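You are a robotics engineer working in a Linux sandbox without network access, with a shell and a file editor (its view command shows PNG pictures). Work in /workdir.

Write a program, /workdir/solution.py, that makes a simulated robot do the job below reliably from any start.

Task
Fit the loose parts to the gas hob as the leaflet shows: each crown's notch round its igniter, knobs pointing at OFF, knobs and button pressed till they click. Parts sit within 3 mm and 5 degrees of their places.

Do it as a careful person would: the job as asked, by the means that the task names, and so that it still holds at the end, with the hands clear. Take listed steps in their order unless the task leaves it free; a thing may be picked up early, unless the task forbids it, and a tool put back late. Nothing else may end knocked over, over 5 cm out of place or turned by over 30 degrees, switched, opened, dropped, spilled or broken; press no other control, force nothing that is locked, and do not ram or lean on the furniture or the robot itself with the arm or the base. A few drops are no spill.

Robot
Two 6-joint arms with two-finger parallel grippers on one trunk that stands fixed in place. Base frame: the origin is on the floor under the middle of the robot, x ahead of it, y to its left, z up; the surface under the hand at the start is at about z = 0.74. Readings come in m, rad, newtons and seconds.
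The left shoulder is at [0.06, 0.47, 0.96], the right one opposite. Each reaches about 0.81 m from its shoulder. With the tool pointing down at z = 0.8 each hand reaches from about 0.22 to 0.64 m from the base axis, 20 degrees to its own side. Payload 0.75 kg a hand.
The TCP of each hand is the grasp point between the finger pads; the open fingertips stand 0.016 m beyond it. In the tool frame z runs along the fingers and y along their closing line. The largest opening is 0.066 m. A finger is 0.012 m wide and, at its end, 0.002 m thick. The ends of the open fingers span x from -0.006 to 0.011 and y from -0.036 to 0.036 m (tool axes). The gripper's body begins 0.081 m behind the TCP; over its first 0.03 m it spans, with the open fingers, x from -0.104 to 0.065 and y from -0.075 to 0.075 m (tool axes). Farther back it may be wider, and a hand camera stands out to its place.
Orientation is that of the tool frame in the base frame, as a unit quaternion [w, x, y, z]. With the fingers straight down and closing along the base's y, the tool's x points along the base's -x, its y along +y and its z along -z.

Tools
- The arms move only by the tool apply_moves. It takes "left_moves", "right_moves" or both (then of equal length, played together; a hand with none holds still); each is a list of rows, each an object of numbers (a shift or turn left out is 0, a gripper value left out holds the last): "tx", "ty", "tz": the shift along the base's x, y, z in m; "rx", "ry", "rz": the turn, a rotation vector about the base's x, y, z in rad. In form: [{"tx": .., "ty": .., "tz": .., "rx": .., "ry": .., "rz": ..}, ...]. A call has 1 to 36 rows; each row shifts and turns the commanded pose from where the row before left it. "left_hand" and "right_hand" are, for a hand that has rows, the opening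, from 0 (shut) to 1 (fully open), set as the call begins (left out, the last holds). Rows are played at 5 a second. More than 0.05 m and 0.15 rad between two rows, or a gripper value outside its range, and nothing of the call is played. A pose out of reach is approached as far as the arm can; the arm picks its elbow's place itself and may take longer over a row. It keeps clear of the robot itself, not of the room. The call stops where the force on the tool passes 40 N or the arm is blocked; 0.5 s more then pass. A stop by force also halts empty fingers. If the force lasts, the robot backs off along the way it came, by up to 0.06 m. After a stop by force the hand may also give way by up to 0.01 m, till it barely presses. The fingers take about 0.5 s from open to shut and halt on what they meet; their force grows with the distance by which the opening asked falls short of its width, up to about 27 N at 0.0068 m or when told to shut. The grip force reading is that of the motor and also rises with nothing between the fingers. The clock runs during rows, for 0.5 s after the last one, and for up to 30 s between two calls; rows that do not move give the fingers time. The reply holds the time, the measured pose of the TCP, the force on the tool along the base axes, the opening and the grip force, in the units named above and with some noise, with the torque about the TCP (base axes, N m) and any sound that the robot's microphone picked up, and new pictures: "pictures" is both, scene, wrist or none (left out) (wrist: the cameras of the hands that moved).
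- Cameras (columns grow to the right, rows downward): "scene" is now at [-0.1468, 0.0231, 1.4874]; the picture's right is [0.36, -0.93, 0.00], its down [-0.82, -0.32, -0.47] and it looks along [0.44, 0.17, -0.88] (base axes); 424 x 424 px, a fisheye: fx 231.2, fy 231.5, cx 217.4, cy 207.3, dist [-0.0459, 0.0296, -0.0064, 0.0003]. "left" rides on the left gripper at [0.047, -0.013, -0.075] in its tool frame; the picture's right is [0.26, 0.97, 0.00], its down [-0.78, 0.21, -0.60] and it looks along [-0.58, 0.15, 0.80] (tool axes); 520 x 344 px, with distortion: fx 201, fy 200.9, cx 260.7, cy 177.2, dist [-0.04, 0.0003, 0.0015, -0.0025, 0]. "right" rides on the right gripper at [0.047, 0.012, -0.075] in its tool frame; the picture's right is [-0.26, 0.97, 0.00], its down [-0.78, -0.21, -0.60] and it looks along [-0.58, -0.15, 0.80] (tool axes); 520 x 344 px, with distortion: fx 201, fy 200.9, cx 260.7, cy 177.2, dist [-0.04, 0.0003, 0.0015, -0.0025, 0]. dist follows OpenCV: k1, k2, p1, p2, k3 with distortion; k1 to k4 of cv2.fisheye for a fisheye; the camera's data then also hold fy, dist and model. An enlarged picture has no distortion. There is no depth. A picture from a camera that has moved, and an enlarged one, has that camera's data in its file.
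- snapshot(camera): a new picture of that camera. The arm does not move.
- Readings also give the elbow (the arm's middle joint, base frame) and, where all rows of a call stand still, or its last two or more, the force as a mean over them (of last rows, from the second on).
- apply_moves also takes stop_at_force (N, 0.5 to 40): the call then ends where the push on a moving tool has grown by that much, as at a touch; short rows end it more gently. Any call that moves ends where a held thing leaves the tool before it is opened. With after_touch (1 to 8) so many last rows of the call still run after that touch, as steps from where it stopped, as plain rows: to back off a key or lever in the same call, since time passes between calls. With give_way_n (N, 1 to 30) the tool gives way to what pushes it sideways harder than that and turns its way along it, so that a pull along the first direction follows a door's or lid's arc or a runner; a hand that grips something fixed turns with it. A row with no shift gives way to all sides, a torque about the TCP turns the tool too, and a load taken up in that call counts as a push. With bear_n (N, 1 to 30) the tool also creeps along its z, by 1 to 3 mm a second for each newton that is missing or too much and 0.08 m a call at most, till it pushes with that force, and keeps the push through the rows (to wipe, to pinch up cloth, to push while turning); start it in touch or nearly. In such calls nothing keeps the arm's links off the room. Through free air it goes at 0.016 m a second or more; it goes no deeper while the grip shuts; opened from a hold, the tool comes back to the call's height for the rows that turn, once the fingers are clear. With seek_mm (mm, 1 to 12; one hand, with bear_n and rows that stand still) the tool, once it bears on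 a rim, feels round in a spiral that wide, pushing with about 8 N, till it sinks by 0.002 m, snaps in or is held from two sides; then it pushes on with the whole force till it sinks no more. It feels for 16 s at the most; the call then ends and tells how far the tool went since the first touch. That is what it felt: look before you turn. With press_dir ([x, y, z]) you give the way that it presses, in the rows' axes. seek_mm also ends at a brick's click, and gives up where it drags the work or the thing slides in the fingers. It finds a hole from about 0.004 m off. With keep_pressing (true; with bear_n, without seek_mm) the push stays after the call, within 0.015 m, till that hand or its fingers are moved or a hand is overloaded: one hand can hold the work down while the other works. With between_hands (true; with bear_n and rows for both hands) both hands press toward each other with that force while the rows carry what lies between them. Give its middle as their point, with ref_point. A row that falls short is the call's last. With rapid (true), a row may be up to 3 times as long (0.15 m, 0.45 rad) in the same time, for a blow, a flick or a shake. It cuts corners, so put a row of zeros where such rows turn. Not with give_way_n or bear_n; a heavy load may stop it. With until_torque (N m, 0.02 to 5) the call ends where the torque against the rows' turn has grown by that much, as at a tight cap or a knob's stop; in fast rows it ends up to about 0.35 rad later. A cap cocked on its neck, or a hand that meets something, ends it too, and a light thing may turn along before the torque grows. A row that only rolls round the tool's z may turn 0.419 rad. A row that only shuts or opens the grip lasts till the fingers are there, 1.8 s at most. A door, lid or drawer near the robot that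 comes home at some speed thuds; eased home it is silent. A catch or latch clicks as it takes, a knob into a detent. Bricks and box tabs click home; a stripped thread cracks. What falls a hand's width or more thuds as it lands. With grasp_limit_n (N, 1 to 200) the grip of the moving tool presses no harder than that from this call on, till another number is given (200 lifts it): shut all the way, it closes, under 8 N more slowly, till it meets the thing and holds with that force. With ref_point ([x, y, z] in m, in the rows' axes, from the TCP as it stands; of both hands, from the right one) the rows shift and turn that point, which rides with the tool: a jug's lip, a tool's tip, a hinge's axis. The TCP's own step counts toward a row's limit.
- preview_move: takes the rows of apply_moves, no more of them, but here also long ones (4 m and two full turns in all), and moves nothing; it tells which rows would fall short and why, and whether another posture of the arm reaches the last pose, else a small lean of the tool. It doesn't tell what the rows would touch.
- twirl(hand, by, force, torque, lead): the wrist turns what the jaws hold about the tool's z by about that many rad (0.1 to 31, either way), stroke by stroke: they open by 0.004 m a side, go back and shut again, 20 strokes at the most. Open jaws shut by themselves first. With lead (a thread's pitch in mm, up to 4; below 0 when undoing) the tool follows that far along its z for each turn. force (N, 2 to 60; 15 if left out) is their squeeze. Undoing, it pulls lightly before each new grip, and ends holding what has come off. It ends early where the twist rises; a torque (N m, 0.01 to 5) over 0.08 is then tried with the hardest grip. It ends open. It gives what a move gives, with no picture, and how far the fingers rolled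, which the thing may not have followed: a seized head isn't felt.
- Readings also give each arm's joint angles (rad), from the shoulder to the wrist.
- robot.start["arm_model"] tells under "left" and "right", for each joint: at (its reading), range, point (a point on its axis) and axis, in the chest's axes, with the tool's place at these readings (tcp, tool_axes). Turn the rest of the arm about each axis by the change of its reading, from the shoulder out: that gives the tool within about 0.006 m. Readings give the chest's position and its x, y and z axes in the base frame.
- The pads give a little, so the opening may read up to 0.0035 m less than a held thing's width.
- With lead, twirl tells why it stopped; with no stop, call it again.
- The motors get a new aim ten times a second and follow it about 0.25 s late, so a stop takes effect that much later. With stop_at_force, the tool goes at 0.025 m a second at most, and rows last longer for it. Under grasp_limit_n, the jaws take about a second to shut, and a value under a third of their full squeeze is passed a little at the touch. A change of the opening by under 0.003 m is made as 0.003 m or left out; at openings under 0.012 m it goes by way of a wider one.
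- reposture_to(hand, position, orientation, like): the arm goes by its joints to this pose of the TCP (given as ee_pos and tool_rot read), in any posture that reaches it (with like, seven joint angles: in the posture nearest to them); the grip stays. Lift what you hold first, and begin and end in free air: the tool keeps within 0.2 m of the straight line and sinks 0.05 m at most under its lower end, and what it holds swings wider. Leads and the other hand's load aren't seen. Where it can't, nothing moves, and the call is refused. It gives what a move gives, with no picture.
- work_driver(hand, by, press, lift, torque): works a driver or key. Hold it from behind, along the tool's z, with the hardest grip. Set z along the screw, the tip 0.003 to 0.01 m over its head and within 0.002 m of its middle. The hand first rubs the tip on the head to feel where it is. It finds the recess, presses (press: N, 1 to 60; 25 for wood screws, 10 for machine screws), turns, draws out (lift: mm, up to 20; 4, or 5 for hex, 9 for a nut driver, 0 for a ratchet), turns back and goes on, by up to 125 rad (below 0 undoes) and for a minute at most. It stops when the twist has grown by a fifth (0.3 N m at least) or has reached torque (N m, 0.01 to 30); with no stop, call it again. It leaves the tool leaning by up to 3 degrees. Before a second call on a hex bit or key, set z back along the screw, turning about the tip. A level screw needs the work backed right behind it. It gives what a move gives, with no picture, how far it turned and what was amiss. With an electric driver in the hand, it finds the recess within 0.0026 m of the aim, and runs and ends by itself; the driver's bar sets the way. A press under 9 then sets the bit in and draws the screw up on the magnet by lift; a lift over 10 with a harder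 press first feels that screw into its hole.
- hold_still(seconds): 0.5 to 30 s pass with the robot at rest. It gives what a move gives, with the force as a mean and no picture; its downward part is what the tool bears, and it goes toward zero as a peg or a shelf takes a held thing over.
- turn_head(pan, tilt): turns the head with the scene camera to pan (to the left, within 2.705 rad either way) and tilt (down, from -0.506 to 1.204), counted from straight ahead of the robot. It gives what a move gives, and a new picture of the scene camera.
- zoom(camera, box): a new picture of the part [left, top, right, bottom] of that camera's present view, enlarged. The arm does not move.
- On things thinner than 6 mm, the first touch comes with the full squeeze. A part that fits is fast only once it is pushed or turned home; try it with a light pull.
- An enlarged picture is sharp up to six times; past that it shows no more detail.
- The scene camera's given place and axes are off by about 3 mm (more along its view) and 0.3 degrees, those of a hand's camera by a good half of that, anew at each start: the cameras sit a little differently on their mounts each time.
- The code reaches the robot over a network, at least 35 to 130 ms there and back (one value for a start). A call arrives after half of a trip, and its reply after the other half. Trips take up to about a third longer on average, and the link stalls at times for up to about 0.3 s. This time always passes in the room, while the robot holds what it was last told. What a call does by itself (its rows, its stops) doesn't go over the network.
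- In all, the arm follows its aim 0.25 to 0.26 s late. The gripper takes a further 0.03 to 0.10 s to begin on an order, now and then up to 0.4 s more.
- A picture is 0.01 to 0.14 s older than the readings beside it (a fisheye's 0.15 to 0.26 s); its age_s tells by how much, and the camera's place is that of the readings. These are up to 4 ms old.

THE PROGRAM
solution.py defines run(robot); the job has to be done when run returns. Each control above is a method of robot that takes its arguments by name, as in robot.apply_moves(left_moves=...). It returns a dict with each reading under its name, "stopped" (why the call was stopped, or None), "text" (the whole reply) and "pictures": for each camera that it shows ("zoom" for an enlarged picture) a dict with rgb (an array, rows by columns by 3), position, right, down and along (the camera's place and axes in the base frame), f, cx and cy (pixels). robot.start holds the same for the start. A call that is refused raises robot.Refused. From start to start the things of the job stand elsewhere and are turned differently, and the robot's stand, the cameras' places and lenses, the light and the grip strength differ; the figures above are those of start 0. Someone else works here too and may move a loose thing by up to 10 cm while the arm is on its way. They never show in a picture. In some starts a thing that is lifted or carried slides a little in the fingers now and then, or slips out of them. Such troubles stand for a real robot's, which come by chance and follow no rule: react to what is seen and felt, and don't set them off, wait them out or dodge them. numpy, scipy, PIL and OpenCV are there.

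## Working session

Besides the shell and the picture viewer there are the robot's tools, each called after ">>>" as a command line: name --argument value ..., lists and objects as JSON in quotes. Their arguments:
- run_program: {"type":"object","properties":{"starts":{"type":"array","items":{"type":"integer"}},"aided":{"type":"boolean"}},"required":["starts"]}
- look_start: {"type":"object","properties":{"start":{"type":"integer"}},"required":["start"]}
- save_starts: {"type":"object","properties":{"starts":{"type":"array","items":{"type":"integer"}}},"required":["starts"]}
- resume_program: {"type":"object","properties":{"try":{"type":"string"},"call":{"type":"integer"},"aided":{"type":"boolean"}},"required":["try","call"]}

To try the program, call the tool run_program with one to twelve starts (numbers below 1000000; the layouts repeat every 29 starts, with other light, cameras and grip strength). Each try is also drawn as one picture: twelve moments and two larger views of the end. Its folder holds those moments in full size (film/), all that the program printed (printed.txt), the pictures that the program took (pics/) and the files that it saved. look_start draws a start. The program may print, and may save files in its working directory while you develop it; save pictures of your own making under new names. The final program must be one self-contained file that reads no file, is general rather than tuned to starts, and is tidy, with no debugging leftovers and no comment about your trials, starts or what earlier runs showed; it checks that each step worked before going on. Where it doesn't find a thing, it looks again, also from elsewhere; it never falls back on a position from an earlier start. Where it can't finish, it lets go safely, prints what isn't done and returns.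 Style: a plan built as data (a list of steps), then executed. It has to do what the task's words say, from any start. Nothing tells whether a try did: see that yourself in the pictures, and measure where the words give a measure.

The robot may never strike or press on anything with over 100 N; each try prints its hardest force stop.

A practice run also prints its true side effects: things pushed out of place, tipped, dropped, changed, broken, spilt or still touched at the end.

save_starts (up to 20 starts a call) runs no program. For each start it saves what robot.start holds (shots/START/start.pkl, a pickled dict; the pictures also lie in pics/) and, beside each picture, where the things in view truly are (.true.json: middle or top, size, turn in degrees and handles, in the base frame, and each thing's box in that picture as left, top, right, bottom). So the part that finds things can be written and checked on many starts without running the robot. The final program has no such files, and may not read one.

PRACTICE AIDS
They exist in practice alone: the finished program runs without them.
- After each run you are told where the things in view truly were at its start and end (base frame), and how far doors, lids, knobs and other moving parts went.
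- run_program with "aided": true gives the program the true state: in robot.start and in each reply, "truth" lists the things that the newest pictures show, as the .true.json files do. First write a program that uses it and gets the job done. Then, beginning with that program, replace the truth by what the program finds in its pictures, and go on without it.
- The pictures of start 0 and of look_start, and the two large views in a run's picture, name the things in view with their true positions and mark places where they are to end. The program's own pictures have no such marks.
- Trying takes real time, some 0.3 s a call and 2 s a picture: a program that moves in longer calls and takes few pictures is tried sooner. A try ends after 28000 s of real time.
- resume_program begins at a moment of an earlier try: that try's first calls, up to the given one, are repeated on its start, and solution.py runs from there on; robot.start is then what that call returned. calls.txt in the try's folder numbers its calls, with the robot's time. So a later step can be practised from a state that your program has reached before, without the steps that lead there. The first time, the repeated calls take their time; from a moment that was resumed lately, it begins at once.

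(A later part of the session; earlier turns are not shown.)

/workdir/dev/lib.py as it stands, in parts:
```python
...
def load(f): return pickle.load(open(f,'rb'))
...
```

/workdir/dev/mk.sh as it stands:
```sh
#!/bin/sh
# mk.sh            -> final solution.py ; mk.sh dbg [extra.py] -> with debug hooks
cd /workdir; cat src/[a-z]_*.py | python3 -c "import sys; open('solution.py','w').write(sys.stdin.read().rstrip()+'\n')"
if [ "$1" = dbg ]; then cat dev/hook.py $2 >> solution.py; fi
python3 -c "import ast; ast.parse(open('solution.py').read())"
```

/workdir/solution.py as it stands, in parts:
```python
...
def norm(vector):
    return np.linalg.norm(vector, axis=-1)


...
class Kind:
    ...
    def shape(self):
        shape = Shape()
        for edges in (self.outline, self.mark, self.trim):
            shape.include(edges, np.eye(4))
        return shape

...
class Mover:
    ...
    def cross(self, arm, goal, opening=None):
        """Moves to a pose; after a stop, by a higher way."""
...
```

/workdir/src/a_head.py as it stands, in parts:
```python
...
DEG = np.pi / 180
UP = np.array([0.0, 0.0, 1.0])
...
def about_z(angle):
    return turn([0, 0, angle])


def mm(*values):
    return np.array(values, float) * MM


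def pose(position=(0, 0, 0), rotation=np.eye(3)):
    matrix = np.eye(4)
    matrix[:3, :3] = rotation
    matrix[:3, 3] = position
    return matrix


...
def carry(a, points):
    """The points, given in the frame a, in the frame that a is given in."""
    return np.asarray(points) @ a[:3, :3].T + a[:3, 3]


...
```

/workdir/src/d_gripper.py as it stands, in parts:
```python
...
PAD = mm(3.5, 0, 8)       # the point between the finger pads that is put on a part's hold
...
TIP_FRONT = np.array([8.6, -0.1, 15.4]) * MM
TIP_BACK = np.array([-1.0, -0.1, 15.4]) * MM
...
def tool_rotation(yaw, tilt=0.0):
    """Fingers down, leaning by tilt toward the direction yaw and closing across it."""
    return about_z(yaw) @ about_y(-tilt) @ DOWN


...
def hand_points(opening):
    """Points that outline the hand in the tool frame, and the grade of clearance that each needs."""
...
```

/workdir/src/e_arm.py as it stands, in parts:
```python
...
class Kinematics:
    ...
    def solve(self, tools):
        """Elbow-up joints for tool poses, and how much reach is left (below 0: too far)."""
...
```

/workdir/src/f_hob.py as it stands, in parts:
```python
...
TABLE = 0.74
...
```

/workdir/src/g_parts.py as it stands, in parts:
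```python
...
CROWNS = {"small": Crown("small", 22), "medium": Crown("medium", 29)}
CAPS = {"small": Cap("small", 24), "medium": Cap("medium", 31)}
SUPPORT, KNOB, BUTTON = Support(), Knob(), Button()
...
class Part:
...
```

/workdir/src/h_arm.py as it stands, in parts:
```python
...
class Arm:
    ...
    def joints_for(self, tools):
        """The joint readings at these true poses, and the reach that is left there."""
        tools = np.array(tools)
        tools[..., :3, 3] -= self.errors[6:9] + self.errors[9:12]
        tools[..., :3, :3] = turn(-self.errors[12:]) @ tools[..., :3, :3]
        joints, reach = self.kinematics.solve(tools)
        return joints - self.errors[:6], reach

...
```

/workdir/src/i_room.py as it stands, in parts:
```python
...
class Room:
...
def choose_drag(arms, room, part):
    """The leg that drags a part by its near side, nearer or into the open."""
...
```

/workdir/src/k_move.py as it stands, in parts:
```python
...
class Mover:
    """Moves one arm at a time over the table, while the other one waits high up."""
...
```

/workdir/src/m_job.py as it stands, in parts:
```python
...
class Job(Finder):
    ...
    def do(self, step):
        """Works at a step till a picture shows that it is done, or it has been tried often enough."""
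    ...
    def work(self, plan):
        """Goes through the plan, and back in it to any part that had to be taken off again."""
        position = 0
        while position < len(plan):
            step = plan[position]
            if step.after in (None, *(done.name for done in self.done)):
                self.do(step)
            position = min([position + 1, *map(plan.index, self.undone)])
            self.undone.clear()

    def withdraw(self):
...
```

```bash
cd /workdir; for r in runs/059_*; do echo $r; grep -E "PINCH|TROUBLE|CRASH|STOPPED|heard" $r/log.txt | cut -c1-190; done
```

```text
runs/059_start13
  56  PINCH medium cap cost 1.9 r 0.695 share 0.3 d 17.8 true d 17.2 z 11.1 chord 59.1 opening 58.1 -> 58.1 F 3.3 hand 12.7 part 12.3 True
  75   STOPPED apply_moves stopped in row 4 (right hand): the held thing left the tool; the commanded pose is now the measured one
  75   TROUBLE the part slipped out of the fingers
  75  PINCH failed medium cap 0.42
  97  PINCH small cap cost 11.5 r 0.450 share 0.3 d 15.7 true d 14.8 z 11.2 chord 45.8 opening 45.5 -> 44.8 F 3.8 hand 14.6 part 13.0 True
  99  PINCH no pose small cap 12.064791397569774
 121   STOPPED apply_moves stopped in row 4 (right hand): the held thing left the tool; the commanded pose is now the measured one
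 121   TROUBLE the part slipped out of the fingers
 121  PINCH failed medium crown 0.3
 139   STOPPED apply_moves stopped in row 4 (right hand): the held thing left the tool; the commanded pose is now the measured one
 139   TROUBLE the part slipped out of the fingers
 139  PINCH failed knob 0.3
 140  TROUBLE the knob isn't where it was
runs/059_start15
  88   STOPPED apply_moves stopped in row 4 (right hand): the held thing left the tool; the commanded pose is now the measured one
  88   TROUBLE the part slipped out of the fingers
  88  PINCH failed medium cap 0.3
 108  PINCH small cap cost 2.0 r 0.591 share 0.3 d 15.7 true d 14.4 z 11.6 chord 45.8 opening 46.1 -> 46.1 F 1.8 hand 13.0 part 13.4 True
 124   STOPPED apply_moves stopped in row 4 (right hand): the held thing left the tool; the commanded pose is now the measured one
 124   TROUBLE the part slipped out of the fingers
 124  PINCH failed small cap 0.42
 147  PINCH medium crown cost 1.4 r 0.655 share 0.3 d 17.2 true d 17.2 z 21.3 chord 55.3 opening 53.0 -> 52.6 F 2.3 hand 13.2 part 11.6 True
 175  PINCH medium crown cost 1.5 r 0.644 share 0.42 d 20.7 true d 20.4 z 20.7 chord 52.6 opening 0.0 -> 0.0 F 0.0 hand 13.7 part 13.8 False
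 197  PINCH knob cost 1.7 r 0.605 share 0.3 d 13.9 true d 11.9 z 12.7 chord 34.3 opening 34.2 -> 34.2 F 3.7 hand 14.1 part 15.5 True
 210  STOPPED apply_moves stopped in row 3 (right hand): the held thing left the tool; the commanded pose is now the measured one
 210  TROUBLE the part slipped out of the fingers
 210  PINCH failed knob 0.42
runs/059_start24
  53   STOPPED apply_moves stopped in row 4 (right hand): the held thing left the tool; the commanded pose is now the measured one
  53   TROUBLE the part slipped out of the fingers
  53  PINCH failed medium cap 0.3
  62   TROUBLE the small cap isn't where it was
  62  PINCH failed small cap 0.3
  92  PINCH medium crown cost 1.4 r 0.659 share 0.3 d 17.2 true d 18.0 z 22.0 chord 55.3 opening 0.0 -> 0.0 F 18.4 hand 13.7 part 13.8 False
 109   STOPPED apply_moves stopped in row 4 (right hand): the held thing left the tool; the commanded pose is now the measured one
 109   TROUBLE the part slipped out of the fingers
 109  PINCH failed knob 0.3
 110  TROUBLE the knob isn't where it was
```

```bash
cd /workdir; cat > dev/t82.py <<'EOF'
exec(open('/workdir/dev/lib.py').read())
import types,json
s=load('shots/15/start.pkl'); m=Mover(types.SimpleNamespace(start=s,Refused=Exception)); K=m.arms[1].kinematics
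hob=pose([0.49,0.25,0.7855]); m.room=Room(hob,hob@pose(mm(238.9,0,-45.5)))
az=np.arctan2(0.362,0.661)
for kind in (CAPS['medium'],CAPS['small'],CROWNS['medium'],KNOB,BUTTON):
    o=[]
    for r in np.arange(0.736,0.77,0.002):
        p=Part(kind,pose(K.shoulder*[1,1,0]+r*about_z(az-0.15)[:,0]+TABLE*UP),turn_known=True); m.room.parts=[p]
        d=choose_drag(m.arms,m.room,p); t=p.place@d.grasp
        if np.isfinite(d.cost): o.append('%.3f:%.0f(%.0f,%.2f)'%(r,d.cost,np.arccos(-t[2,2])/DEG,d.arm.joints_for(t)[0][1]))
    print(kind.name,' '.join(o))
for tilt in (44,47,50,53,56):
  o=[]
  R=tool_rotation(0,tilt*DEG); low=-( (R@(TIP_FRONT-PAD))[2]); fw=(R@(TIP_BACK-PAD))
  for lim in (1.2017,1.2117,1.2217):
    for r in np.arange(0.70,0.90,0.0005):
        t=pose(K.shoulder*[1,1,0]+[r,0,TABLE+0.0105],R)@pose(-PAD)
        q,reach=K.solve(t)
        if reach>0.004 and q[1]<lim: best=(r,q,t)
    r,q,t=best; pts=carry(t,hand_points(0.066)[0]); g=hand_points(0.066)[1]
    o.append('lim %.3f PAD %.4f edge %.4f'%(lim,r,r+fw[0]))
  print(tilt,' | '.join(o),'q5 %.2f low %.1f edge z %.1f'%(q[4],low*1e3,10.5+fw[2]*1e3),[round((pts[g==k,2].min()-TABLE)*1e3,1) for k in range(3)])
EOF
python3 dev/t82.py; grep -h " HOB " runs/05[589]_*/log.txt | sed -E 's/ +/ /g' | cut -c1-330 | head -12
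```

```text
medium cap 0.736:5(47,1.20) 0.738:6(47,1.20) 0.740:6(47,1.20)
small cap 0.736:6(47,1.19) 0.738:6(47,1.19)
medium crown 0.736:3(50,1.19) 0.738:4(50,1.19) 0.740:4(50,1.19) 0.742:5(50,1.20) 0.744:5(50,1.20) 0.746:5(50,1.20) 0.748:6(50,1.19)
knob 0.736:6(47,1.20) 0.738:6(47,1.20)
spark button 0.736:6(47,1.20) 0.740:7(50,1.20)
44 lim 1.202 PAD 0.7220 edge 0.7304 | lim 1.212 PAD 0.7235 edge 0.7319 | lim 1.222 PAD 0.7250 edge 0.7334 q5 0.45 low 8.9 edge z 8.3 [np.float64(1.4), np.float64(14.0), np.float64(22.5)]
47 lim 1.202 PAD 0.7265 edge 0.7350 | lim 1.212 PAD 0.7280 edge 0.7365 | lim 1.222 PAD 0.7300 edge 0.7385 q5 0.37 low 8.8 edge z 8.7 [np.float64(1.4), np.float64(13.1), np.float64(17.3)]
50 lim 1.202 PAD 0.7300 edge 0.7386 | lim 1.212 PAD 0.7320 edge 0.7406 | lim 1.222 PAD 0.7340 edge 0.7426 q5 0.29 low 8.7 edge z 9.2 [np.float64(1.5), np.float64(12.2), np.float64(12.1)]
53 lim 1.202 PAD 0.7330 edge 0.7416 | lim 1.212 PAD 0.7350 edge 0.7436 | lim 1.222 PAD 0.7370 edge 0.7456 q5 0.20 low 8.5 edge z 9.6 [np.float64(1.7), np.float64(11.2), np.float64(6.9)]
56 lim 1.202 PAD 0.7350 edge 0.7437 | lim 1.212 PAD 0.7370 edge 0.7457 | lim 1.222 PAD 0.7390 edge 0.7477 q5 0.12 low 8.4 edge z 10.1 [np.float64(1.8), np.float64(10.2), np.float64(1.7)]
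 69 HOB [0.441 0.4028 0.7855] 0.04 None leaflet [241.3 28.8 -45.5 0.0 0.0 1.6] [(array([-0.001, -0.002, 0.006, -0.001, -0.009, -0.027, 0.001, 0.003, -0. ]), np.float64(0.93)), (array([ 0.013, 0.001, 0.002, -0.017, -0.023, 0.078, 0.001, -0. , 0.002]), np.float64(0.98))]
 72 HOB [0.4473 0.3526 0.7855] 0.03 None leaflet [232.8 55.8 -45.5 0.0 0.0 -0.2] [(array([-0.007, 0.006, 0.001, 0.048, -0.028, -0.002, 0.003, 0.008, 0.001]), np.float64(0.97)), (array([-0.007, 0.002, 0.002, 0.017, -0.002, 0.049, 0.007, 0.002, 0.002]), np.float64(0.97))]
 68 HOB [0.441 0.3975 0.7855] 0.18 None leaflet [237.1 31.6 -45.5 0.0 0.0 1.8] [(array([-0.002, -0. , 0.007, -0. , -0.017, -0.026, -0. , -0.003, 0. ]), np.float64(0.98)), (array([ 0.009, -0.001, -0.001, -0.019, -0.018, 0.073, -0.001, -0.001, 0.002]), np.float64(0.98))]
 32 HOB [0.4426 0.3505 0.7855] -0.21 None leaflet [232.5 47.3 -45.5 0.0 0.0 -0.0] [(array([-0.013, 0.002, 0.001, 0.047, -0.025, -0.013, -0.002, 0.004, -0.001]), np.float64(0.98)), (array([-0.006, 0. , 0.002, 0.018, -0. , 0.051, -0. , 0. , 0.003]), np.float64(0.95))]
 69 HOB [0.4379 0.4005 0.7855] 0.07 None leaflet [238.9 29.2 -45.5 0.0 0.0 2.2] [(array([ 0.002, 0. , 0.01 , -0.001, -0.018, -0.023, -0.002, 0.001, 0.001]), np.float64(0.96)), (array([ 0.007, -0.001, -0.002, -0.017, -0.019, 0.074, -0.005, 0.003, -0.001]), np.float64(0.98))]
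 69 HOB [0.4395 0.3974 0.7855] -0.17 None leaflet [241.9 32.1 -45.5 0.0 0.0 1.6] [(array([ 0.006, -0.001, 0.007, -0.001, -0.015, -0.021, -0.001, -0.001, 0. ]), np.float64(0.95)), (array([ 0.009, 0. , 0.001, -0.017, -0.024, 0.076, -0.002, -0.002, 0.002]), np.float64(0.98))]
 32 HOB [0.4866 0.2954 0.7855] 0.07 None leaflet [261.7 44.2 -45.5 0.0 0.0 2.4] [(array([ 0.019, -0. , 0.002, -0.054, -0.01 , -0.019, -0.005, -0.006, -0.001]), np.float64(0.95)), (array([ 0.007, 0. , 0. , -0.004, -0.013, 0.074, -0.002, -0.005, 0.002]), np.float64(0.96))]
 70 HOB [0.489 0.2505 0.7855] -0.07 None leaflet [247.9 -30.2 -45.5 0.0 0.0 6.7] [(array([-0.005, 0.012, -0.005, 0.049, 0.016, 0.014, 0.003, 0.008, 0.002]), np.float64(0.97)), (array([-0.03 , -0.001, 0.001, 0.077, -0.019, 0.031, -0.009, -0.001, 0.003]), np.float64(0.92))]
 32 HOB [0.4957 0.2499 0.7855] -0.13 None leaflet [236.6 -47.6 -45.5 0.0 0.0 -0.4] [(array([-0.026, -0.001, -0.002, 0.105, -0.007, 0.039, 0.005, 0.009, -0.002]), np.float64(0.97)), (array([-0.031, -0.001, -0.001, 0.079, -0.024, -0.016, -0.003, -0. , 0. ]), np.float64(0.97))]
 32 HOB [0.4869 0.2955 0.7855] 0.08 None leaflet [262.6 43.7 -45.5 0.0 0.0 2.2] [(array([ 0.017, -0.002, 0.003, -0.053, -0.012, -0.02 , -0.004, -0.007, -0.001]), np.float64(0.95)), (array([ 0.007, -0. , -0.001, -0.004, -0.009, 0.074, -0.002, -0.005, 0.002]), np.float64(0.96))]
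 70 HOB [0.489 0.2505 0.7855] -0.07 None leaflet [249.0 -29.9 -45.5 0.0 0.0 6.5] [(array([-0.006, 0.012, -0.003, 0.049, 0.016, 0.012, 0.004, 0.007, 0.002]), np.float64(0.97)), (array([-0.03 , -0. , 0.002, 0.078, -0.021, 0.031, -0.009, -0.002, 0.004]), np.float64(0.92))]
 32 HOB [0.4957 0.25 0.7855] -0.13 None leaflet [236.6 -47.7 -45.5 0.0 0.0 -0.5] [(array([-0.027, -0.001, -0.002, 0.105, -0.006, 0.039, 0.005, 0.009, -0.002]), np.float64(0.97)), (array([-0.03 , -0. , 0.001, 0.079, -0.027, -0.015, -0.003, -0.001, 0.001]), np.float64(0.97))]
```

```bash
cd /workdir; python3 - <<'EOF'
f='src/m_job.py'; s=open(f).read()
a="""                self.do(step)
            position = min("""
b="""                self.do(step)
            else:
                self.troubles[step] = f"the {step.after} has to come first"
            position = min("""
assert s.count(a)==1
open(f,'w').write(s.replace(a,b))
EOF
sh dev/mk.sh; diff solution.py dev/final_v2.py.txt; cp solution.py dev/final_v3.py.txt; awk 'length>120' solution.py | wc -l; grep -cE "LOG|pickle|open\(|truth" solution.py; md5sum solution.py
```

```text
2334,2335d2333
<             else:
<                 self.troubles[step] = f"the {step.after} has to come first"
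0
0
de302a217335cad0508d0611cc3e63f5  solution.py
```

>>> run_program --starts '[199,200,201,202,203,204,205,206,207,208,209,210]'

```text
start 199: the program ran to its end; ended at 1181 s after 823 calls; force stops 0; side effects: none; picture: runs/060_start199/film.png
truly, at the start (base frame, m): medium burner crown middle [0.524, 0.038, 0.751], turned -172.0 degrees; medium burner cap middle [0.395, -0.08, 0.746], turned 83.0 degrees; pan support middle [0.343, 0.703, 0.763], turned -99.0 degrees; medium burner crown middle [0.292, 0.039, 0.751], turned -142.0 degrees; medium burner cap middle [0.584, -0.144, 0.746], turned 122.0 degrees; pan support middle [0.648, 0.71, 0.763], turned -173.0 degrees; small burner crown middle [0.399, 0.013, 0.751], turned -94.0 degrees; small burner cap middle [0.327, -0.254, 0.746], turned -173.0 degrees; pan support middle [0.348, 0.928, 0.763], turned -4.0 degrees; hob knob middle [0.307, -0.059, 0.752], turned 25.0 degrees; hob knob middle [0.299, -0.123, 0.752], turned -136.0 degrees; hob knob middle [0.472, -0.201, 0.752], turned -122.0 degrees; spark button cap middle [0.486, -0.287, 0.748], turned -149.0 degrees; gas hob middle [0.44, 0.35, 0.773], turned -90.0 degrees; gas hob leaflet middle [0.775, 0.274, 0.873], turned -82.0 degrees
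truly, at the end (base frame, m): medium burner crown middle [0.527, 0.215, 0.798], turned -90.0 degrees; medium burner cap middle [0.528, 0.495, 0.81], turned -142.0 degrees; pan support middle [0.351, 0.409, 0.809], turned -180.0 degrees; medium burner crown middle [0.528, 0.495, 0.798], turned -90.0 degrees; medium burner cap middle [0.527, 0.215, 0.81], turned -175.0 degrees; pan support middle [0.527, 0.496, 0.809], turned -180.0 degrees; small burner crown middle [0.352, 0.409, 0.798], turned -90.0 degrees; small burner cap middle [0.351, 0.409, 0.81], turned -131.0 degrees; pan support middle [0.529, 0.214, 0.809], turned -90.0 degrees; hob knob middle [0.302, 0.265, 0.801], turned -90.0 degrees; hob knob middle [0.302, 0.155, 0.801], turned -90.0 degrees; hob knob middle [0.302, 0.21, 0.801], turned -89.0 degrees; spark button cap middle [0.385, 0.155, 0.797], turned -123.0 degrees; gas hob middle [0.44, 0.35, 0.773], turned -90.0 degrees

start 200: the program ran to its end; ended at 1212 s after 864 calls; force stops 0; side effects: none; picture: runs/060_start200/film.png
truly, at the start (base frame, m): medium burner crown middle [0.63, -0.096, 0.751], turned -5.0 degrees; medium burner cap middle [0.625, -0.194, 0.746], turned 177.0 degrees; pan support middle [0.337, 0.64, 0.763], turned -94.0 degrees; medium burner crown middle [0.308, -0.014, 0.751], turned -142.0 degrees; medium burner cap middle [0.485, -0.114, 0.746], turned -58.0 degrees; pan support middle [0.531, 0.709, 0.763], turned 102.0 degrees; small burner crown middle [0.413, -0.006, 0.751], turned -74.0 degrees; small burner cap middle [0.513, 0.006, 0.746], turned 159.0 degrees; pan support middle [0.328, 0.837, 0.763], turned 168.0 degrees; hob knob middle [0.391, -0.22, 0.752],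 turned -109.0 degrees; hob knob middle [0.353, -0.121, 0.752], turned -27.0 degrees; hob knob middle [0.474, -0.216, 0.752], turned 169.0 degrees; spark button cap middle [0.372, -0.269, 0.748], turned 98.0 degrees; gas hob middle [0.44, 0.3, 0.773], turned -90.0 degrees
truly, at the end (base frame, m): medium burner crown middle [0.527, 0.165, 0.798], turned -91.0 degrees; medium burner cap middle [0.527, 0.445, 0.81], turned -93.0 degrees; pan support middle [0.527, 0.444, 0.809], turned 180.0 degrees; medium burner crown middle [0.528, 0.445, 0.798], turned -90.0 degrees; medium burner cap middle [0.527, 0.166, 0.81], turned -43.0 degrees; pan support middle [0.529, 0.164, 0.809], turned 0.0 degrees; small burner crown middle [0.352, 0.36, 0.798], turned -89.0 degrees; small burner cap middle [0.352, 0.359, 0.81], turned -81.0 degrees; pan support middle [0.352, 0.36, 0.809], turned 90.0 degrees; hob knob middle [0.302, 0.16, 0.801], turned -89.0 degrees; hob knob middle [0.302, 0.215, 0.801], turned -91.0 degrees; hob knob middle [0.302, 0.105, 0.801], turned -89.0 degrees; spark button cap middle [0.385, 0.105, 0.797], turned 144.0 degrees; gas hob middle [0.44, 0.3, 0.773], turned -90.0 degrees

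start 201: the program ran to its end; ended at 1204 s after 854 calls; force stops 0; side effects: none; picture: runs/060_start201/film.png
truly, at the start (base frame, m): medium burner crown middle [0.545, -0.005, 0.751], turned -61.0 degrees; medium burner cap middle [0.606, -0.241, 0.746], turned 91.0 degrees; pan support middle [0.308, 0.674, 0.763], turned -83.0 degrees; medium burner crown middle [0.288, -0.005, 0.751], turned -149.0 degrees; medium burner cap middle [0.475, -0.139, 0.746], turned -135.0 degrees; pan support middle [0.626, 0.655, 0.763], turned -72.0 degrees; small burner crown middle [0.393, 0.005, 0.751], turned -66.0 degrees; small burner cap middle [0.363, -0.123, 0.746], turned -55.0 degrees; pan support middle [0.336, 0.869, 0.763], turned 150.0 degrees; hob knob middle [0.278, -0.162, 0.752], turned 50.0 degrees; hob knob middle [0.307, -0.228, 0.752], turned -109.0 degrees; hob knob middle [0.524, -0.267, 0.752], turned -63.0 degrees; spark button cap middle [0.638, -0.119, 0.748], turned -40.0 degrees; gas hob middle [0.44, 0.3, 0.773], turned -90.0 degrees
truly, at the end (base frame, m): medium burner crown middle [0.527, 0.165, 0.798], turned -91.0 degrees; medium burner cap middle [0.528, 0.165, 0.81], turned -148.0 degrees; pan support middle [0.352, 0.361, 0.809], turned 180.0 degrees; medium burner crown middle [0.528, 0.444, 0.798], turned -90.0 degrees; medium burner cap middle [0.528, 0.444, 0.81], turned -90.0 degrees; pan support middle [0.527, 0.444, 0.809], turned -180.0 degrees; small burner crown middle [0.352, 0.36, 0.798], turned -90.0 degrees; small burner cap middle [0.352, 0.36, 0.81], turned 5.0 degrees; pan support middle [0.529, 0.164, 0.809], turned 0.0 degrees; hob knob middle [0.302, 0.16, 0.801], turned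 -89.0 degrees; hob knob middle [0.302, 0.215, 0.801], turned -91.0 degrees; hob knob middle [0.302, 0.105, 0.801], turned -88.0 degrees; spark button cap middle [0.385, 0.105, 0.797], turned 5.0 degrees; gas hob middle [0.44, 0.3, 0.773], turned -90.0 degrees

start 202: the program ran to its end; ended at 1432 s after 953 calls; force stops 0; side effects: none; picture: runs/060_start202/film.png
truly, at the start (base frame, m): medium burner crown middle [0.569, 0.002, 0.751], turned -7.0 degrees; medium burner cap middle [0.536, -0.289, 0.746], turned 161.0 degrees; pan support middle [0.316, 0.657, 0.763], turned 91.0 degrees; medium burner crown middle [0.281, -0.045, 0.751], turned -144.0 degrees; medium burner cap middle [0.429, -0.122, 0.746], turned -123.0 degrees; pan support middle [0.601, 0.671, 0.763], turned -109.0 degrees; small burner crown middle [0.429, -0.013, 0.751], turned -74.0 degrees; small burner cap middle [0.439, -0.346, 0.746], turned 17.0 degrees; pan support middle [0.63, 0.872, 0.763], turned 3.0 degrees; hob knob middle [0.322, -0.159, 0.752], turned 100.0 degrees; hob knob middle [0.433, -0.223, 0.752], turned -166.0 degrees; hob knob middle [0.316, -0.25, 0.752], turned -164.0 degrees; spark button cap middle [0.687, -0.217, 0.748], turned 19.0 degrees; gas hob middle [0.44, 0.3, 0.773], turned -90.0 degrees
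truly, at the end (base frame, m): medium burner crown middle [0.529, 0.164, 0.798], turned -90.0 degrees; medium burner cap middle [0.527, 0.446, 0.81], turned -49.0 degrees; pan support middle [0.352, 0.359, 0.809], turned 0.0 degrees; medium burner crown middle [0.527, 0.446, 0.798], turned -90.0 degrees; medium burner cap middle [0.528, 0.164, 0.81], turned -93.0 degrees; pan support middle [0.529, 0.164, 0.809], turned 180.0 degrees; small burner crown middle [0.352, 0.359, 0.798], turned -89.0 degrees; small burner cap middle [0.352, 0.36, 0.81], turned 107.0 degrees; pan support middle [0.529, 0.446, 0.809], turned 0.0 degrees; hob knob middle [0.302, 0.16, 0.801], turned -91.0 degrees; hob knob middle [0.302, 0.215, 0.801], turned -89.0 degrees; hob knob middle [0.302, 0.105, 0.801], turned -90.0 degrees; spark button cap middle [0.385, 0.105, 0.797], turned 64.0 degrees; gas hob middle [0.44, 0.3, 0.773], turned -90.0 degrees

start 203: the program ran to its end; ended at 1429 s after 983 calls; force stops 0; side effects: none; picture: runs/060_start203/film.png
truly, at the start (base frame, m): medium burner crown middle [0.565, -0.045, 0.751], turned -83.0 degrees; medium burner cap middle [0.379, -0.324, 0.746], turned -61.0 degrees; pan support middle [0.342, 0.635, 0.763], turned -93.0 degrees; medium burner crown middle [0.296, -0.009, 0.751], turned -101.0 degrees; medium burner cap middle [0.594, -0.14, 0.746], turned -74.0 degrees; pan support middle [0.513, 0.645, 0.763], turned -98.0 degrees; small burner crown middle [0.455, -0.009, 0.751], turned -142.0 degrees; small burner cap middle [0.358, -0.126, 0.746], turned -170.0 degrees; pan support middle [0.456, 0.842, 0.763], turned 156.0 degrees; hob knob middle [0.274, -0.134, 0.752], turned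 -26.0 degrees; hob knob middle [0.331, -0.204, 0.752], turned 177.0 degrees; hob knob middle [0.524, -0.334, 0.752], turned 150.0 degrees; spark button cap middle [0.475, -0.154, 0.748], turned 39.0 degrees; gas hob middle [0.44, 0.3, 0.773], turned -90.0 degrees
truly, at the end (base frame, m): medium burner crown middle [0.528, 0.164, 0.798], turned -90.0 degrees; medium burner cap middle [0.526, 0.445, 0.81], turned -5.0 degrees; pan support middle [0.352, 0.359, 0.809], turned 180.0 degrees; medium burner crown middle [0.527, 0.445, 0.798], turned -89.0 degrees; medium burner cap middle [0.527, 0.164, 0.81], turned 15.0 degrees; pan support middle [0.529, 0.164, 0.809], turned -180.0 degrees; small burner crown middle [0.352, 0.359, 0.798], turned -89.0 degrees; small burner cap middle [0.352, 0.359, 0.81], turned -95.0 degrees; pan support middle [0.527, 0.446, 0.809], turned 90.0 degrees; hob knob middle [0.302, 0.159, 0.801], turned -89.0 degrees; hob knob middle [0.302, 0.104, 0.801], turned -89.0 degrees; hob knob middle [0.302, 0.214, 0.801], turned -91.0 degrees; spark button cap middle [0.385, 0.104, 0.797], turned 67.0 degrees; gas hob middle [0.439, 0.3, 0.773], turned -90.0 degrees

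start 204: the program ran to its end; ended at 1294 s after 881 calls; force stops 0; side effects: none; picture: runs/060_start204/film.png
truly, at the start (base frame, m): medium burner crown middle [0.521, -0.085, 0.751], turned -103.0 degrees; medium burner cap middle [0.446, -0.358, 0.746], turned -8.0 degrees; pan support middle [0.33, 0.611, 0.763], turned -71.0 degrees; medium burner crown middle [0.303, -0.095, 0.751], turned -159.0 degrees; medium burner cap middle [0.57, -0.255, 0.746], turned -98.0 degrees; pan support middle [0.603, 0.611, 0.763], turned -128.0 degrees; small burner crown middle [0.41, -0.093, 0.751], turned -89.0 degrees; small burner cap middle [0.661, -0.302, 0.746], turned 70.0 degrees; pan support middle [0.423, 0.816, 0.763], turned 93.0 degrees; hob knob middle [0.293, -0.192, 0.752], turned -31.0 degrees; hob knob middle [0.404, -0.175, 0.752], turned 64.0 degrees; hob knob middle [0.485, -0.17, 0.752], turned 91.0 degrees; spark button cap middle [0.363, -0.227, 0.748], turned 14.0 degrees; gas hob middle [0.44, 0.25, 0.773], turned -90.0 degrees
truly, at the end (base frame, m): medium burner crown middle [0.527, 0.114, 0.798], turned -90.0 degrees; medium burner cap middle [0.528, 0.395, 0.81], turned 177.0 degrees; pan support middle [0.352, 0.31, 0.809], turned 180.0 degrees; medium burner crown middle [0.528, 0.395, 0.798], turned -90.0 degrees; medium burner cap middle [0.528, 0.114, 0.81], turned -23.0 degrees; pan support middle [0.528, 0.394, 0.809], turned 180.0 degrees; small burner crown middle [0.351, 0.31, 0.798], turned -88.0 degrees; small burner cap middle [0.351, 0.31, 0.81], turned 116.0 degrees; pan support middle [0.527, 0.115, 0.809], turned 0.0 degrees; hob knob middle [0.302, 0.11, 0.801], turned -90.0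 degrees; hob knob middle [0.302, 0.165, 0.801], turned -91.0 degrees; hob knob middle [0.302, 0.055, 0.801], turned -90.0 degrees; spark button cap middle [0.385, 0.055, 0.797], turned -45.0 degrees; gas hob middle [0.44, 0.25, 0.773], turned -90.0 degrees

start 205: the program ran to its end; ended at 1278 s after 867 calls; force stops 0; side effects: none; picture: runs/060_start205/film.png
truly, at the start (base frame, m): medium burner crown middle [0.517, 0.073, 0.751], turned 71.0 degrees; medium burner cap middle [0.682, -0.108, 0.746], turned -143.0 degrees; pan support middle [0.345, 0.773, 0.763], turned -96.0 degrees; medium burner crown middle [0.31, 0.054, 0.751], turned -150.0 degrees; medium burner cap middle [0.541, -0.077, 0.746], turned -131.0 degrees; pan support middle [0.582, 0.757, 0.763], turned -71.0 degrees; small burner crown middle [0.408, 0.032, 0.751], turned -92.0 degrees; small burner cap middle [0.422, -0.164, 0.746], turned 1.0 degrees; pan support middle [0.423, 0.948, 0.763], turned 179.0 degrees; hob knob middle [0.278, -0.118, 0.752], turned 172.0 degrees; hob knob middle [0.423, -0.231, 0.752], turned -169.0 degrees; hob knob middle [0.386, -0.071, 0.752], turned -7.0 degrees; spark button cap middle [0.29, -0.211, 0.748], turned -165.0 degrees; gas hob middle [0.44, 0.4, 0.773], turned -90.0 degrees
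truly, at the end (base frame, m): medium burner crown middle [0.527, 0.265, 0.798], turned -89.0 degrees; medium burner cap middle [0.526, 0.265, 0.81], turned -141.0 degrees; pan support middle [0.527, 0.265, 0.809], turned 180.0 degrees; medium burner crown middle [0.528, 0.544, 0.798], turned -90.0 degrees; medium burner cap middle [0.528, 0.544, 0.81], turned -26.0 degrees; pan support middle [0.528, 0.546, 0.809], turned -90.0 degrees; small burner crown middle [0.352, 0.46, 0.798], turned -89.0 degrees; small burner cap middle [0.352, 0.46, 0.81], turned 60.0 degrees; pan support middle [0.352, 0.459, 0.809], turned 90.0 degrees; hob knob middle [0.302, 0.205, 0.801], turned -90.0 degrees; hob knob middle [0.302, 0.26, 0.801], turned -90.0 degrees; hob knob middle [0.302, 0.315, 0.801], turned -91.0 degrees; spark button cap middle [0.385, 0.205, 0.797], turned 104.0 degrees; gas hob middle [0.44, 0.4, 0.773], turned -90.0 degrees

start 206: the program ran to its end; ended at 1239 s after 812 calls; force stops 0; side effects: none; picture: runs/060_start206/film.png
truly, at the start (base frame, m): medium burner crown middle [0.592, 0.098, 0.751], turned 164.0 degrees; medium burner cap middle [0.404, -0.025, 0.746], turned -2.0 degrees; pan support middle [0.341, 0.758, 0.763], turned -91.0 degrees; medium burner crown middle [0.287, 0.088, 0.751], turned -146.0 degrees; medium burner cap middle [0.573, -0.08, 0.746], turned -176.0 degrees; pan support middle [0.627, 0.753, 0.763], turned -113.0 degrees; small burner crown middle [0.489, 0.066, 0.751], turned -95.0 degrees; small burner cap middle [0.324, -0.022, 0.746], turned -75.0 degrees; pan support middle [0.45, 0.979, 0.763], turned -172.0 degrees; hob knob middle [0.296, -0.131, 0.752], turned 44.0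 degrees; hob knob middle [0.402, -0.131, 0.752], turned -125.0 degrees; hob knob middle [0.487, -0.017, 0.752], turned -145.0 degrees; spark button cap middle [0.52, -0.183, 0.748], turned 50.0 degrees; gas hob middle [0.44, 0.4, 0.773], turned -90.0 degrees; gas hob leaflet middle [0.765, 0.283, 0.873], turned -89.0 degrees
truly, at the end (base frame, m): medium burner crown middle [0.529, 0.265, 0.798], turned -91.0 degrees; medium burner cap middle [0.528, 0.543, 0.81], turned -152.0 degrees; pan support middle [0.529, 0.264, 0.809], turned -180.0 degrees; medium burner crown middle [0.528, 0.544, 0.798], turned -90.0 degrees; medium burner cap middle [0.529, 0.265, 0.81], turned -116.0 degrees; pan support middle [0.527, 0.544, 0.809], turned -180.0 degrees; small burner crown middle [0.351, 0.461, 0.798], turned -90.0 degrees; small burner cap middle [0.351, 0.461, 0.81], turned -166.0 degrees; pan support middle [0.353, 0.46, 0.809], turned -180.0 degrees; hob knob middle [0.302, 0.26, 0.801], turned -90.0 degrees; hob knob middle [0.302, 0.315, 0.801], turned -90.0 degrees; hob knob middle [0.302, 0.205, 0.801], turned -90.0 degrees; spark button cap middle [0.385, 0.205, 0.797], turned 94.0 degrees; gas hob middle [0.44, 0.4, 0.773], turned -90.0 degrees

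start 207: the program ran to its end; ended at 1226 s after 833 calls; force stops 0; side effects: none; picture: runs/060_start207/film.png
truly, at the start (base frame, m): medium burner crown middle [0.697, -0.176, 0.751], turned 15.0 degrees; medium burner cap middle [0.559, -0.311, 0.746], turned -43.0 degrees; pan support middle [0.387, 0.503, 0.763], turned -93.0 degrees; medium burner crown middle [0.456, -0.187, 0.751], turned -168.0 degrees; medium burner cap middle [0.701, -0.3, 0.746], turned -12.0 degrees; pan support middle [0.608, 0.503, 0.763], turned -113.0 degrees; small burner crown middle [0.556, -0.161, 0.751], turned -169.0 degrees; small burner cap middle [0.39, -0.455, 0.746], turned -4.0 degrees; pan support middle [0.57, 0.712, 0.763], turned -91.0 degrees; hob knob middle [0.358, -0.327, 0.752], turned -172.0 degrees; hob knob middle [0.367, -0.192, 0.752], turned -126.0 degrees; hob knob middle [0.468, -0.295, 0.752], turned -138.0 degrees; spark button cap middle [0.632, -0.403, 0.748], turned -131.0 degrees; gas hob middle [0.49, 0.15, 0.773], turned -90.0 degrees
truly, at the end (base frame, m): medium burner crown middle [0.577, 0.014, 0.798], turned -90.0 degrees; medium burner cap middle [0.579, 0.296, 0.81], turned 47.0 degrees; pan support middle [0.402, 0.211, 0.809], turned 180.0 degrees; medium burner crown middle [0.578, 0.295, 0.798], turned -90.0 degrees; medium burner cap middle [0.577, 0.014, 0.81], turned 64.0 degrees; pan support middle [0.578, 0.014, 0.809], turned -90.0 degrees; small burner crown middle [0.401, 0.21, 0.798], turned -90.0 degrees; small burner cap middle [0.402, 0.21, 0.81], turned 86.0 degrees; pan support middle [0.579, 0.294, 0.809], turned -180.0 degrees; hob knob middle [0.352, -0.045, 0.801], turned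 -90.0 degrees; hob knob middle [0.352, 0.01, 0.801], turned -90.0 degrees; hob knob middle [0.352, 0.065, 0.801], turned -90.0 degrees; spark button cap middle [0.435, -0.045, 0.797], turned -88.0 degrees

start 208: the program ran to its end; ended at 1100 s after 780 calls; force stops 0; side effects: none; picture: runs/060_start208/film.png
truly, at the start (base frame, m): medium burner crown middle [0.592, 0.087, 0.751], turned -56.0 degrees; medium burner cap middle [0.419, -0.02, 0.746], turned -178.0 degrees; pan support middle [0.348, 0.756, 0.763], turned -88.0 degrees; medium burner crown middle [0.312, 0.091, 0.751], turned 48.0 degrees; medium burner cap middle [0.569, -0.124, 0.746], turned 92.0 degrees; pan support middle [0.542, 0.785, 0.763], turned -126.0 degrees; small burner crown middle [0.446, 0.065, 0.751], turned -74.0 degrees; small burner cap middle [0.479, -0.238, 0.746], turned 145.0 degrees; pan support middle [0.421, 1.001, 0.763], turned 119.0 degrees; hob knob middle [0.283, -0.131, 0.752], turned -130.0 degrees; hob knob middle [0.313, -0.201, 0.752], turned 104.0 degrees; hob knob middle [0.444, -0.16, 0.752], turned -81.0 degrees; spark button cap middle [0.313, -0.015, 0.748], turned 180.0 degrees; gas hob middle [0.44, 0.4, 0.773], turned -90.0 degrees
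truly, at the end (base frame, m): medium burner crown middle [0.528, 0.264, 0.798], turned -90.0 degrees; medium burner cap middle [0.53, 0.545, 0.81], turned 171.0 degrees; pan support middle [0.529, 0.264, 0.809], turned 180.0 degrees; medium burner crown middle [0.529, 0.545, 0.798], turned -90.0 degrees; medium burner cap middle [0.528, 0.264, 0.81], turned -88.0 degrees; pan support middle [0.351, 0.46, 0.809], turned 180.0 degrees; small burner crown middle [0.351, 0.46, 0.798], turned -90.0 degrees; small burner cap middle [0.351, 0.46, 0.81], turned 85.0 degrees; pan support middle [0.529, 0.544, 0.809], turned 0.0 degrees; hob knob middle [0.302, 0.315, 0.801], turned -89.0 degrees; hob knob middle [0.302, 0.26, 0.801], turned -91.0 degrees; hob knob middle [0.302, 0.205, 0.801], turned -90.0 degrees; spark button cap middle [0.385, 0.205, 0.797], turned 166.0 degrees; gas hob middle [0.44, 0.4, 0.773], turned -90.0 degrees

start 209: the program ran to its end; ended at 1198 s after 816 calls; force stops 0; side effects: none; picture: runs/060_start209/film.png
truly, at the start (base frame, m): medium burner crown middle [0.67, 0.136, 0.751], turned -46.0 degrees; medium burner cap middle [0.587, -0.127, 0.746], turned 65.0 degrees; pan support middle [0.291, 0.744, 0.763], turned -94.0 degrees; medium burner crown middle [0.302, 0.067, 0.751], turned -2.0 degrees; medium burner cap middle [0.411, -0.053, 0.746], turned 10.0 degrees; pan support middle [0.541, 0.766, 0.763], turned -97.0 degrees; small burner crown middle [0.435, 0.073, 0.751], turned -152.0 degrees; small burner cap middle [0.234, -0.099, 0.746], turned 123.0 degrees; pan support middle [0.349, 0.915, 0.763], turned 174.0 degrees; hob knob middle [0.409, -0.196, 0.752], turned 30.0 degrees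; hob knob middle [0.263, -0.008, 0.752], turned -90.0 degrees; hob knob middle [0.564, 0.016, 0.752], turned 128.0 degrees; spark button cap middle [0.25, -0.16, 0.748], turned 23.0 degrees; gas hob middle [0.39, 0.4, 0.773], turned -90.0 degrees; gas hob leaflet middle [0.755, 0.425, 0.873], turned -90.0 degrees
truly, at the end (base frame, m): medium burner crown middle [0.477, 0.265, 0.798], turned -90.0 degrees; medium burner cap middle [0.477, 0.265, 0.81], turned 143.0 degrees; pan support middle [0.302, 0.46, 0.809], turned -180.0 degrees; medium burner crown middle [0.477, 0.545, 0.798], turned -90.0 degrees; medium burner cap middle [0.476, 0.545, 0.81], turned 176.0 degrees; pan support middle [0.477, 0.546, 0.809], turned -90.0 degrees; small burner crown middle [0.301, 0.46, 0.798], turned -90.0 degrees; small burner cap middle [0.3, 0.46, 0.81], turned 94.0 degrees; pan support middle [0.477, 0.266, 0.809], turned 90.0 degrees; hob knob middle [0.252, 0.26, 0.801], turned -89.0 degrees; hob knob middle [0.252, 0.315, 0.801], turned -90.0 degrees; hob knob middle [0.252, 0.205, 0.801], turned -90.0 degrees; spark button cap middle [0.335, 0.205, 0.797], turned -113.0 degrees; gas hob middle [0.39, 0.4, 0.773], turned -90.0 degrees

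start 210: the program ran to its end; ended at 1345 s after 879 calls; force stops 0; side effects: none; picture: runs/060_start210/film.png
truly, at the start (base frame, m): medium burner crown middle [0.612, -0.088, 0.751], turned 161.0 degrees; medium burner cap middle [0.487, -0.209, 0.746], turned 95.0 degrees; pan support middle [0.386, 0.594, 0.763], turned -92.0 degrees; medium burner crown middle [0.324, -0.083, 0.751], turned 105.0 degrees; medium burner cap middle [0.336, -0.265, 0.746], turned 77.0 degrees; pan support middle [0.651, 0.63, 0.763], turned -120.0 degrees; small burner crown middle [0.447, -0.061, 0.751], turned -87.0 degrees; small burner cap middle [0.542, -0.343, 0.746], turned -10.0 degrees; pan support middle [0.428, 0.803, 0.763], turned -8.0 degrees; hob knob middle [0.389, -0.18, 0.752], turned 157.0 degrees; hob knob middle [0.415, -0.255, 0.752], turned -120.0 degrees; hob knob middle [0.394, -0.383, 0.752], turned 36.0 degrees; spark button cap middle [0.593, -0.285, 0.748], turned -87.0 degrees; gas hob middle [0.49, 0.25, 0.773], turned -90.0 degrees
truly, at the end (base frame, m): medium burner crown middle [0.578, 0.114, 0.798], turned -90.0 degrees; medium burner cap middle [0.577, 0.113, 0.81], turned 141.0 degrees; pan support middle [0.401, 0.309, 0.809], turned 180.0 degrees; medium burner crown middle [0.577, 0.394, 0.798], turned -90.0 degrees; medium burner cap middle [0.577, 0.394, 0.81], turned 122.0 degrees; pan support middle [0.578, 0.115, 0.809], turned -90.0 degrees; small burner cap middle [0.403, 0.309, 0.81], turned 129.0 degrees; pan support middle [0.578, 0.394, 0.809], turned -90.0 degrees; hob knob middle [0.352, 0.11, 0.801], turned -90.0 degrees; hob knob middle [0.352, 0.165, 0.801], turned -89.0 degrees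; hob knob middle [0.352, 0.055, 0.801], turned -89.0 degrees; spark button cap middle [0.435, 0.055, 0.797], turned -87.0 degrees; gas hob middle [0.49, 0.25, 0.773], turned -90.0 degrees
```

```bash
cd /workdir; md5sum solution.py runs/060_start210/solution.py dev/final_v3.py.txt; cat runs/060_start*/printed.txt | wc -c; cut -d' ' -f4- runs/060_start*/calls.txt | sort | uniq -c; python3 - <<'EOF'
import cv2,glob,json,numpy as np,os
d='runs/060_start210/pics/'
fs=sorted(glob.glob(d+'*_zoom.json'),key=lambda f:int(os.path.basename(f).split('_')[0]))
t=np.array([0.402,0.31,0.80]); hit=[]
for f in fs:
    j=json.load(open(f)); j=j.get('camera',j)
    v=t-np.array(j['position']); a=np.array(j['along'])
    if np.linalg.norm(v)<0.26 and np.linalg.norm(np.cross(v,a))<0.025: hit.append(f[:-5]+'.png')
print(len(fs),[os.path.basename(h) for h in hit])
L=[]
for f in hit[-12:]:
    im=cv2.imread(f); im=(255*(im/255.)**0.7).astype(np.uint8); s=400/max(im.shape[:2]); im=cv2.resize(im,None,fx=s,fy=s,interpolation=cv2.INTER_AREA); cv2.putText(im,os.path.basename(f),(4,16),0,.5,(0,255,255),1); L.append(im)
h=max(i.shape[0] for i in L); w=max(i.shape[1] for i in L); L=[np.pad(i,((0,h-i.shape[0]),(0,w-i.shape[1]),(0,0))) for i in L]
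while len(L)%4: L.append(L[0]*0)
cv2.imwrite('view/end210.png',np.vstack([np.hstack(L[i:i+4]) for i in range(0,len(L),4)]))
EOF
```

```text
de302a217335cad0508d0611cc3e63f5  solution.py
de302a217335cad0508d0611cc3e63f5  runs/060_start210/solution.py
de302a217335cad0508d0611cc3e63f5  dev/final_v3.py.txt
0
   7282 apply_moves
   1123 snapshot
     12 turn_head
   1928 zoom
160 ['156_zoom.png', '381_zoom.png']
```

View /workdir/view/end210.png

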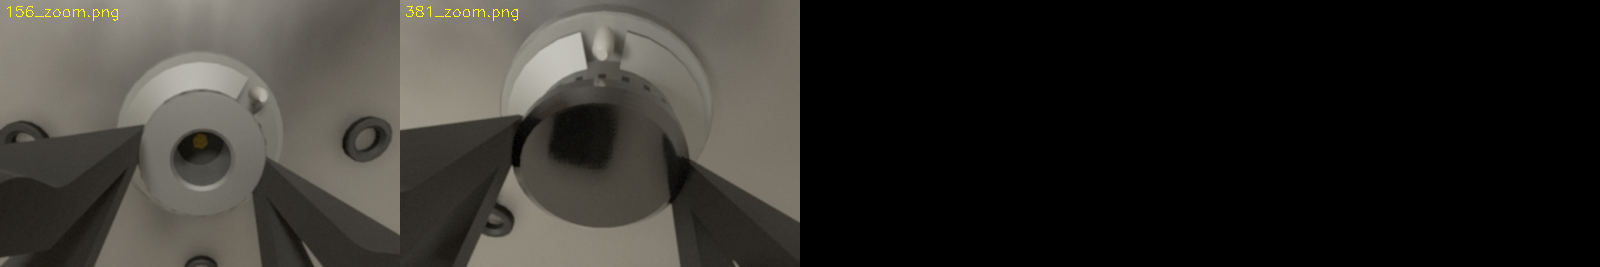

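```bash
cd /workdir; python3 - <<'EOF'
import cv2,glob,json,numpy as np,os
d='runs/060_start210/pics/'
num=lambda f:int(os.path.basename(f).split('_')[0])
fs=sorted(glob.glob(d+'*_zoom.json'),key=num)
t=np.array([0.402,0.31,0.80]); hit=[]
for f in fs:
    j=json.load(open(f)); j=j.get('camera',j)
    v=t-np.array(j['position']); a=np.array(j['along'])
    if num(f)>381 and np.linalg.norm(v)<0.3 and np.linalg.norm(np.cross(v,a))<0.06: hit.append(f[:-5]+'.png')
print(num(fs[-1]),[os.path.basename(h) for h in hit])
L=[]
for f in hit[-6:]:
    im=cv2.imread(f); im=(255*(im/255.)**0.7).astype(np.uint8); s=480/max(im.shape[:2]); im=cv2.resize(im,None,fx=s,fy=s,interpolation=cv2.INTER_AREA); cv2.putText(im,os.path.basename(f),(4,16),0,.5,(0,255,255),1); L.append(im)
h=max(i.shape[0] for i in L); w=max(i.shape[1] for i in L); L=[np.pad(i,((0,h-i.shape[0]),(0,w-i.shape[1]),(0,0))) for i in L]
while len(L)%3: L.append(L[0]*0)
cv2.imwrite('view/end210b.png',np.vstack([np.hstack(L[i:i+3]) for i in range(0,len(L),3)]))
EOF
```

```text
937 ['552_zoom.png']
```

View /workdir/view/end210b.png

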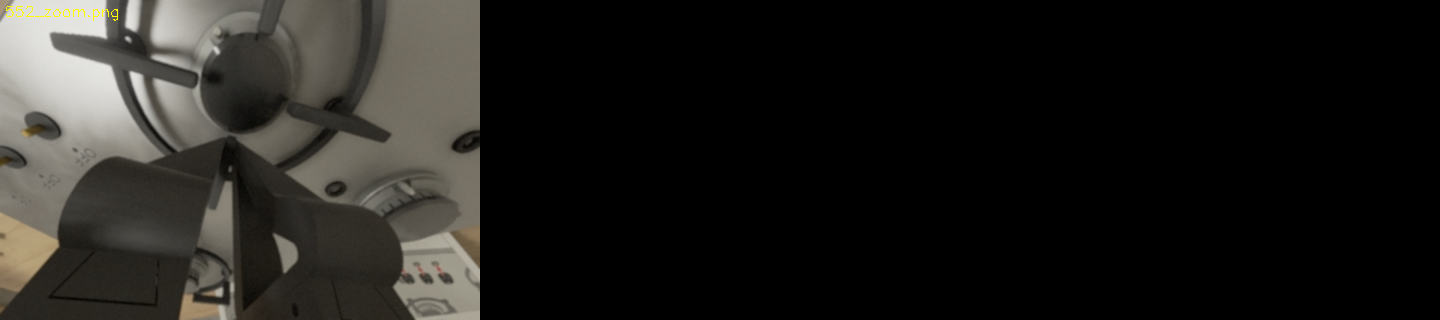

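```bash
cd /workdir; python3 - <<'EOF'
import cv2,glob,json,numpy as np,os
d='runs/060_start210/pics/'
num=lambda f:int(os.path.basename(f).split('_')[0])
t=np.array([0.402,0.31,0.80]); hit=[]
for f in sorted(glob.glob(d+'*_zoom.json'),key=num):
    if num(f)<800: continue
    j=json.load(open(f)); j=j.get('camera',j); im=cv2.imread(f[:-5]+'.png'); h,w=im.shape[:2]
    v=t-np.array(j['position']); z=v@np.array(j['along']); fx=j.get('f',j.get('fx'))
    u=j['cx']+fx*(v@np.array(j['right']))/z; r=j['cy']+fx*(v@np.array(j['down']))/z
    if z>0 and abs(u-w/2)<0.35*w and abs(r-h/2)<0.35*h: hit.append((f,im))
print([os.path.basename(f) for f,_ in hit])
L=[]
for f,im in hit[-3:]:
    im=(255*(im/255.)**0.7).astype(np.uint8); cv2.putText(im,os.path.basename(f),(4,16),0,.5,(0,255,255),1); L.append(im)
cv2.imwrite('view/end210c.png',np.hstack(L))
EOF
```

```text
['901_zoom.json', '911_zoom.json', '921_zoom.json']
```

View /workdir/view/end210c.png

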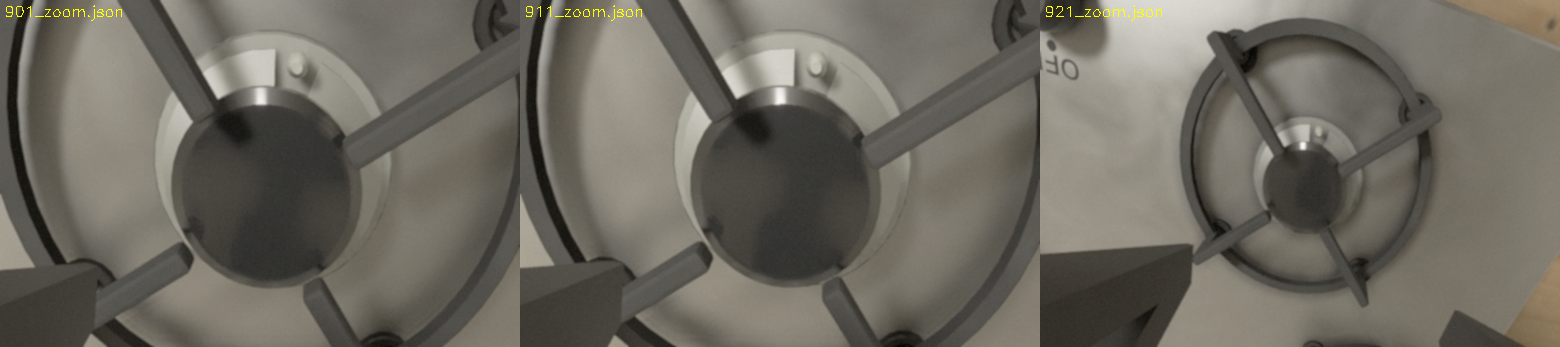

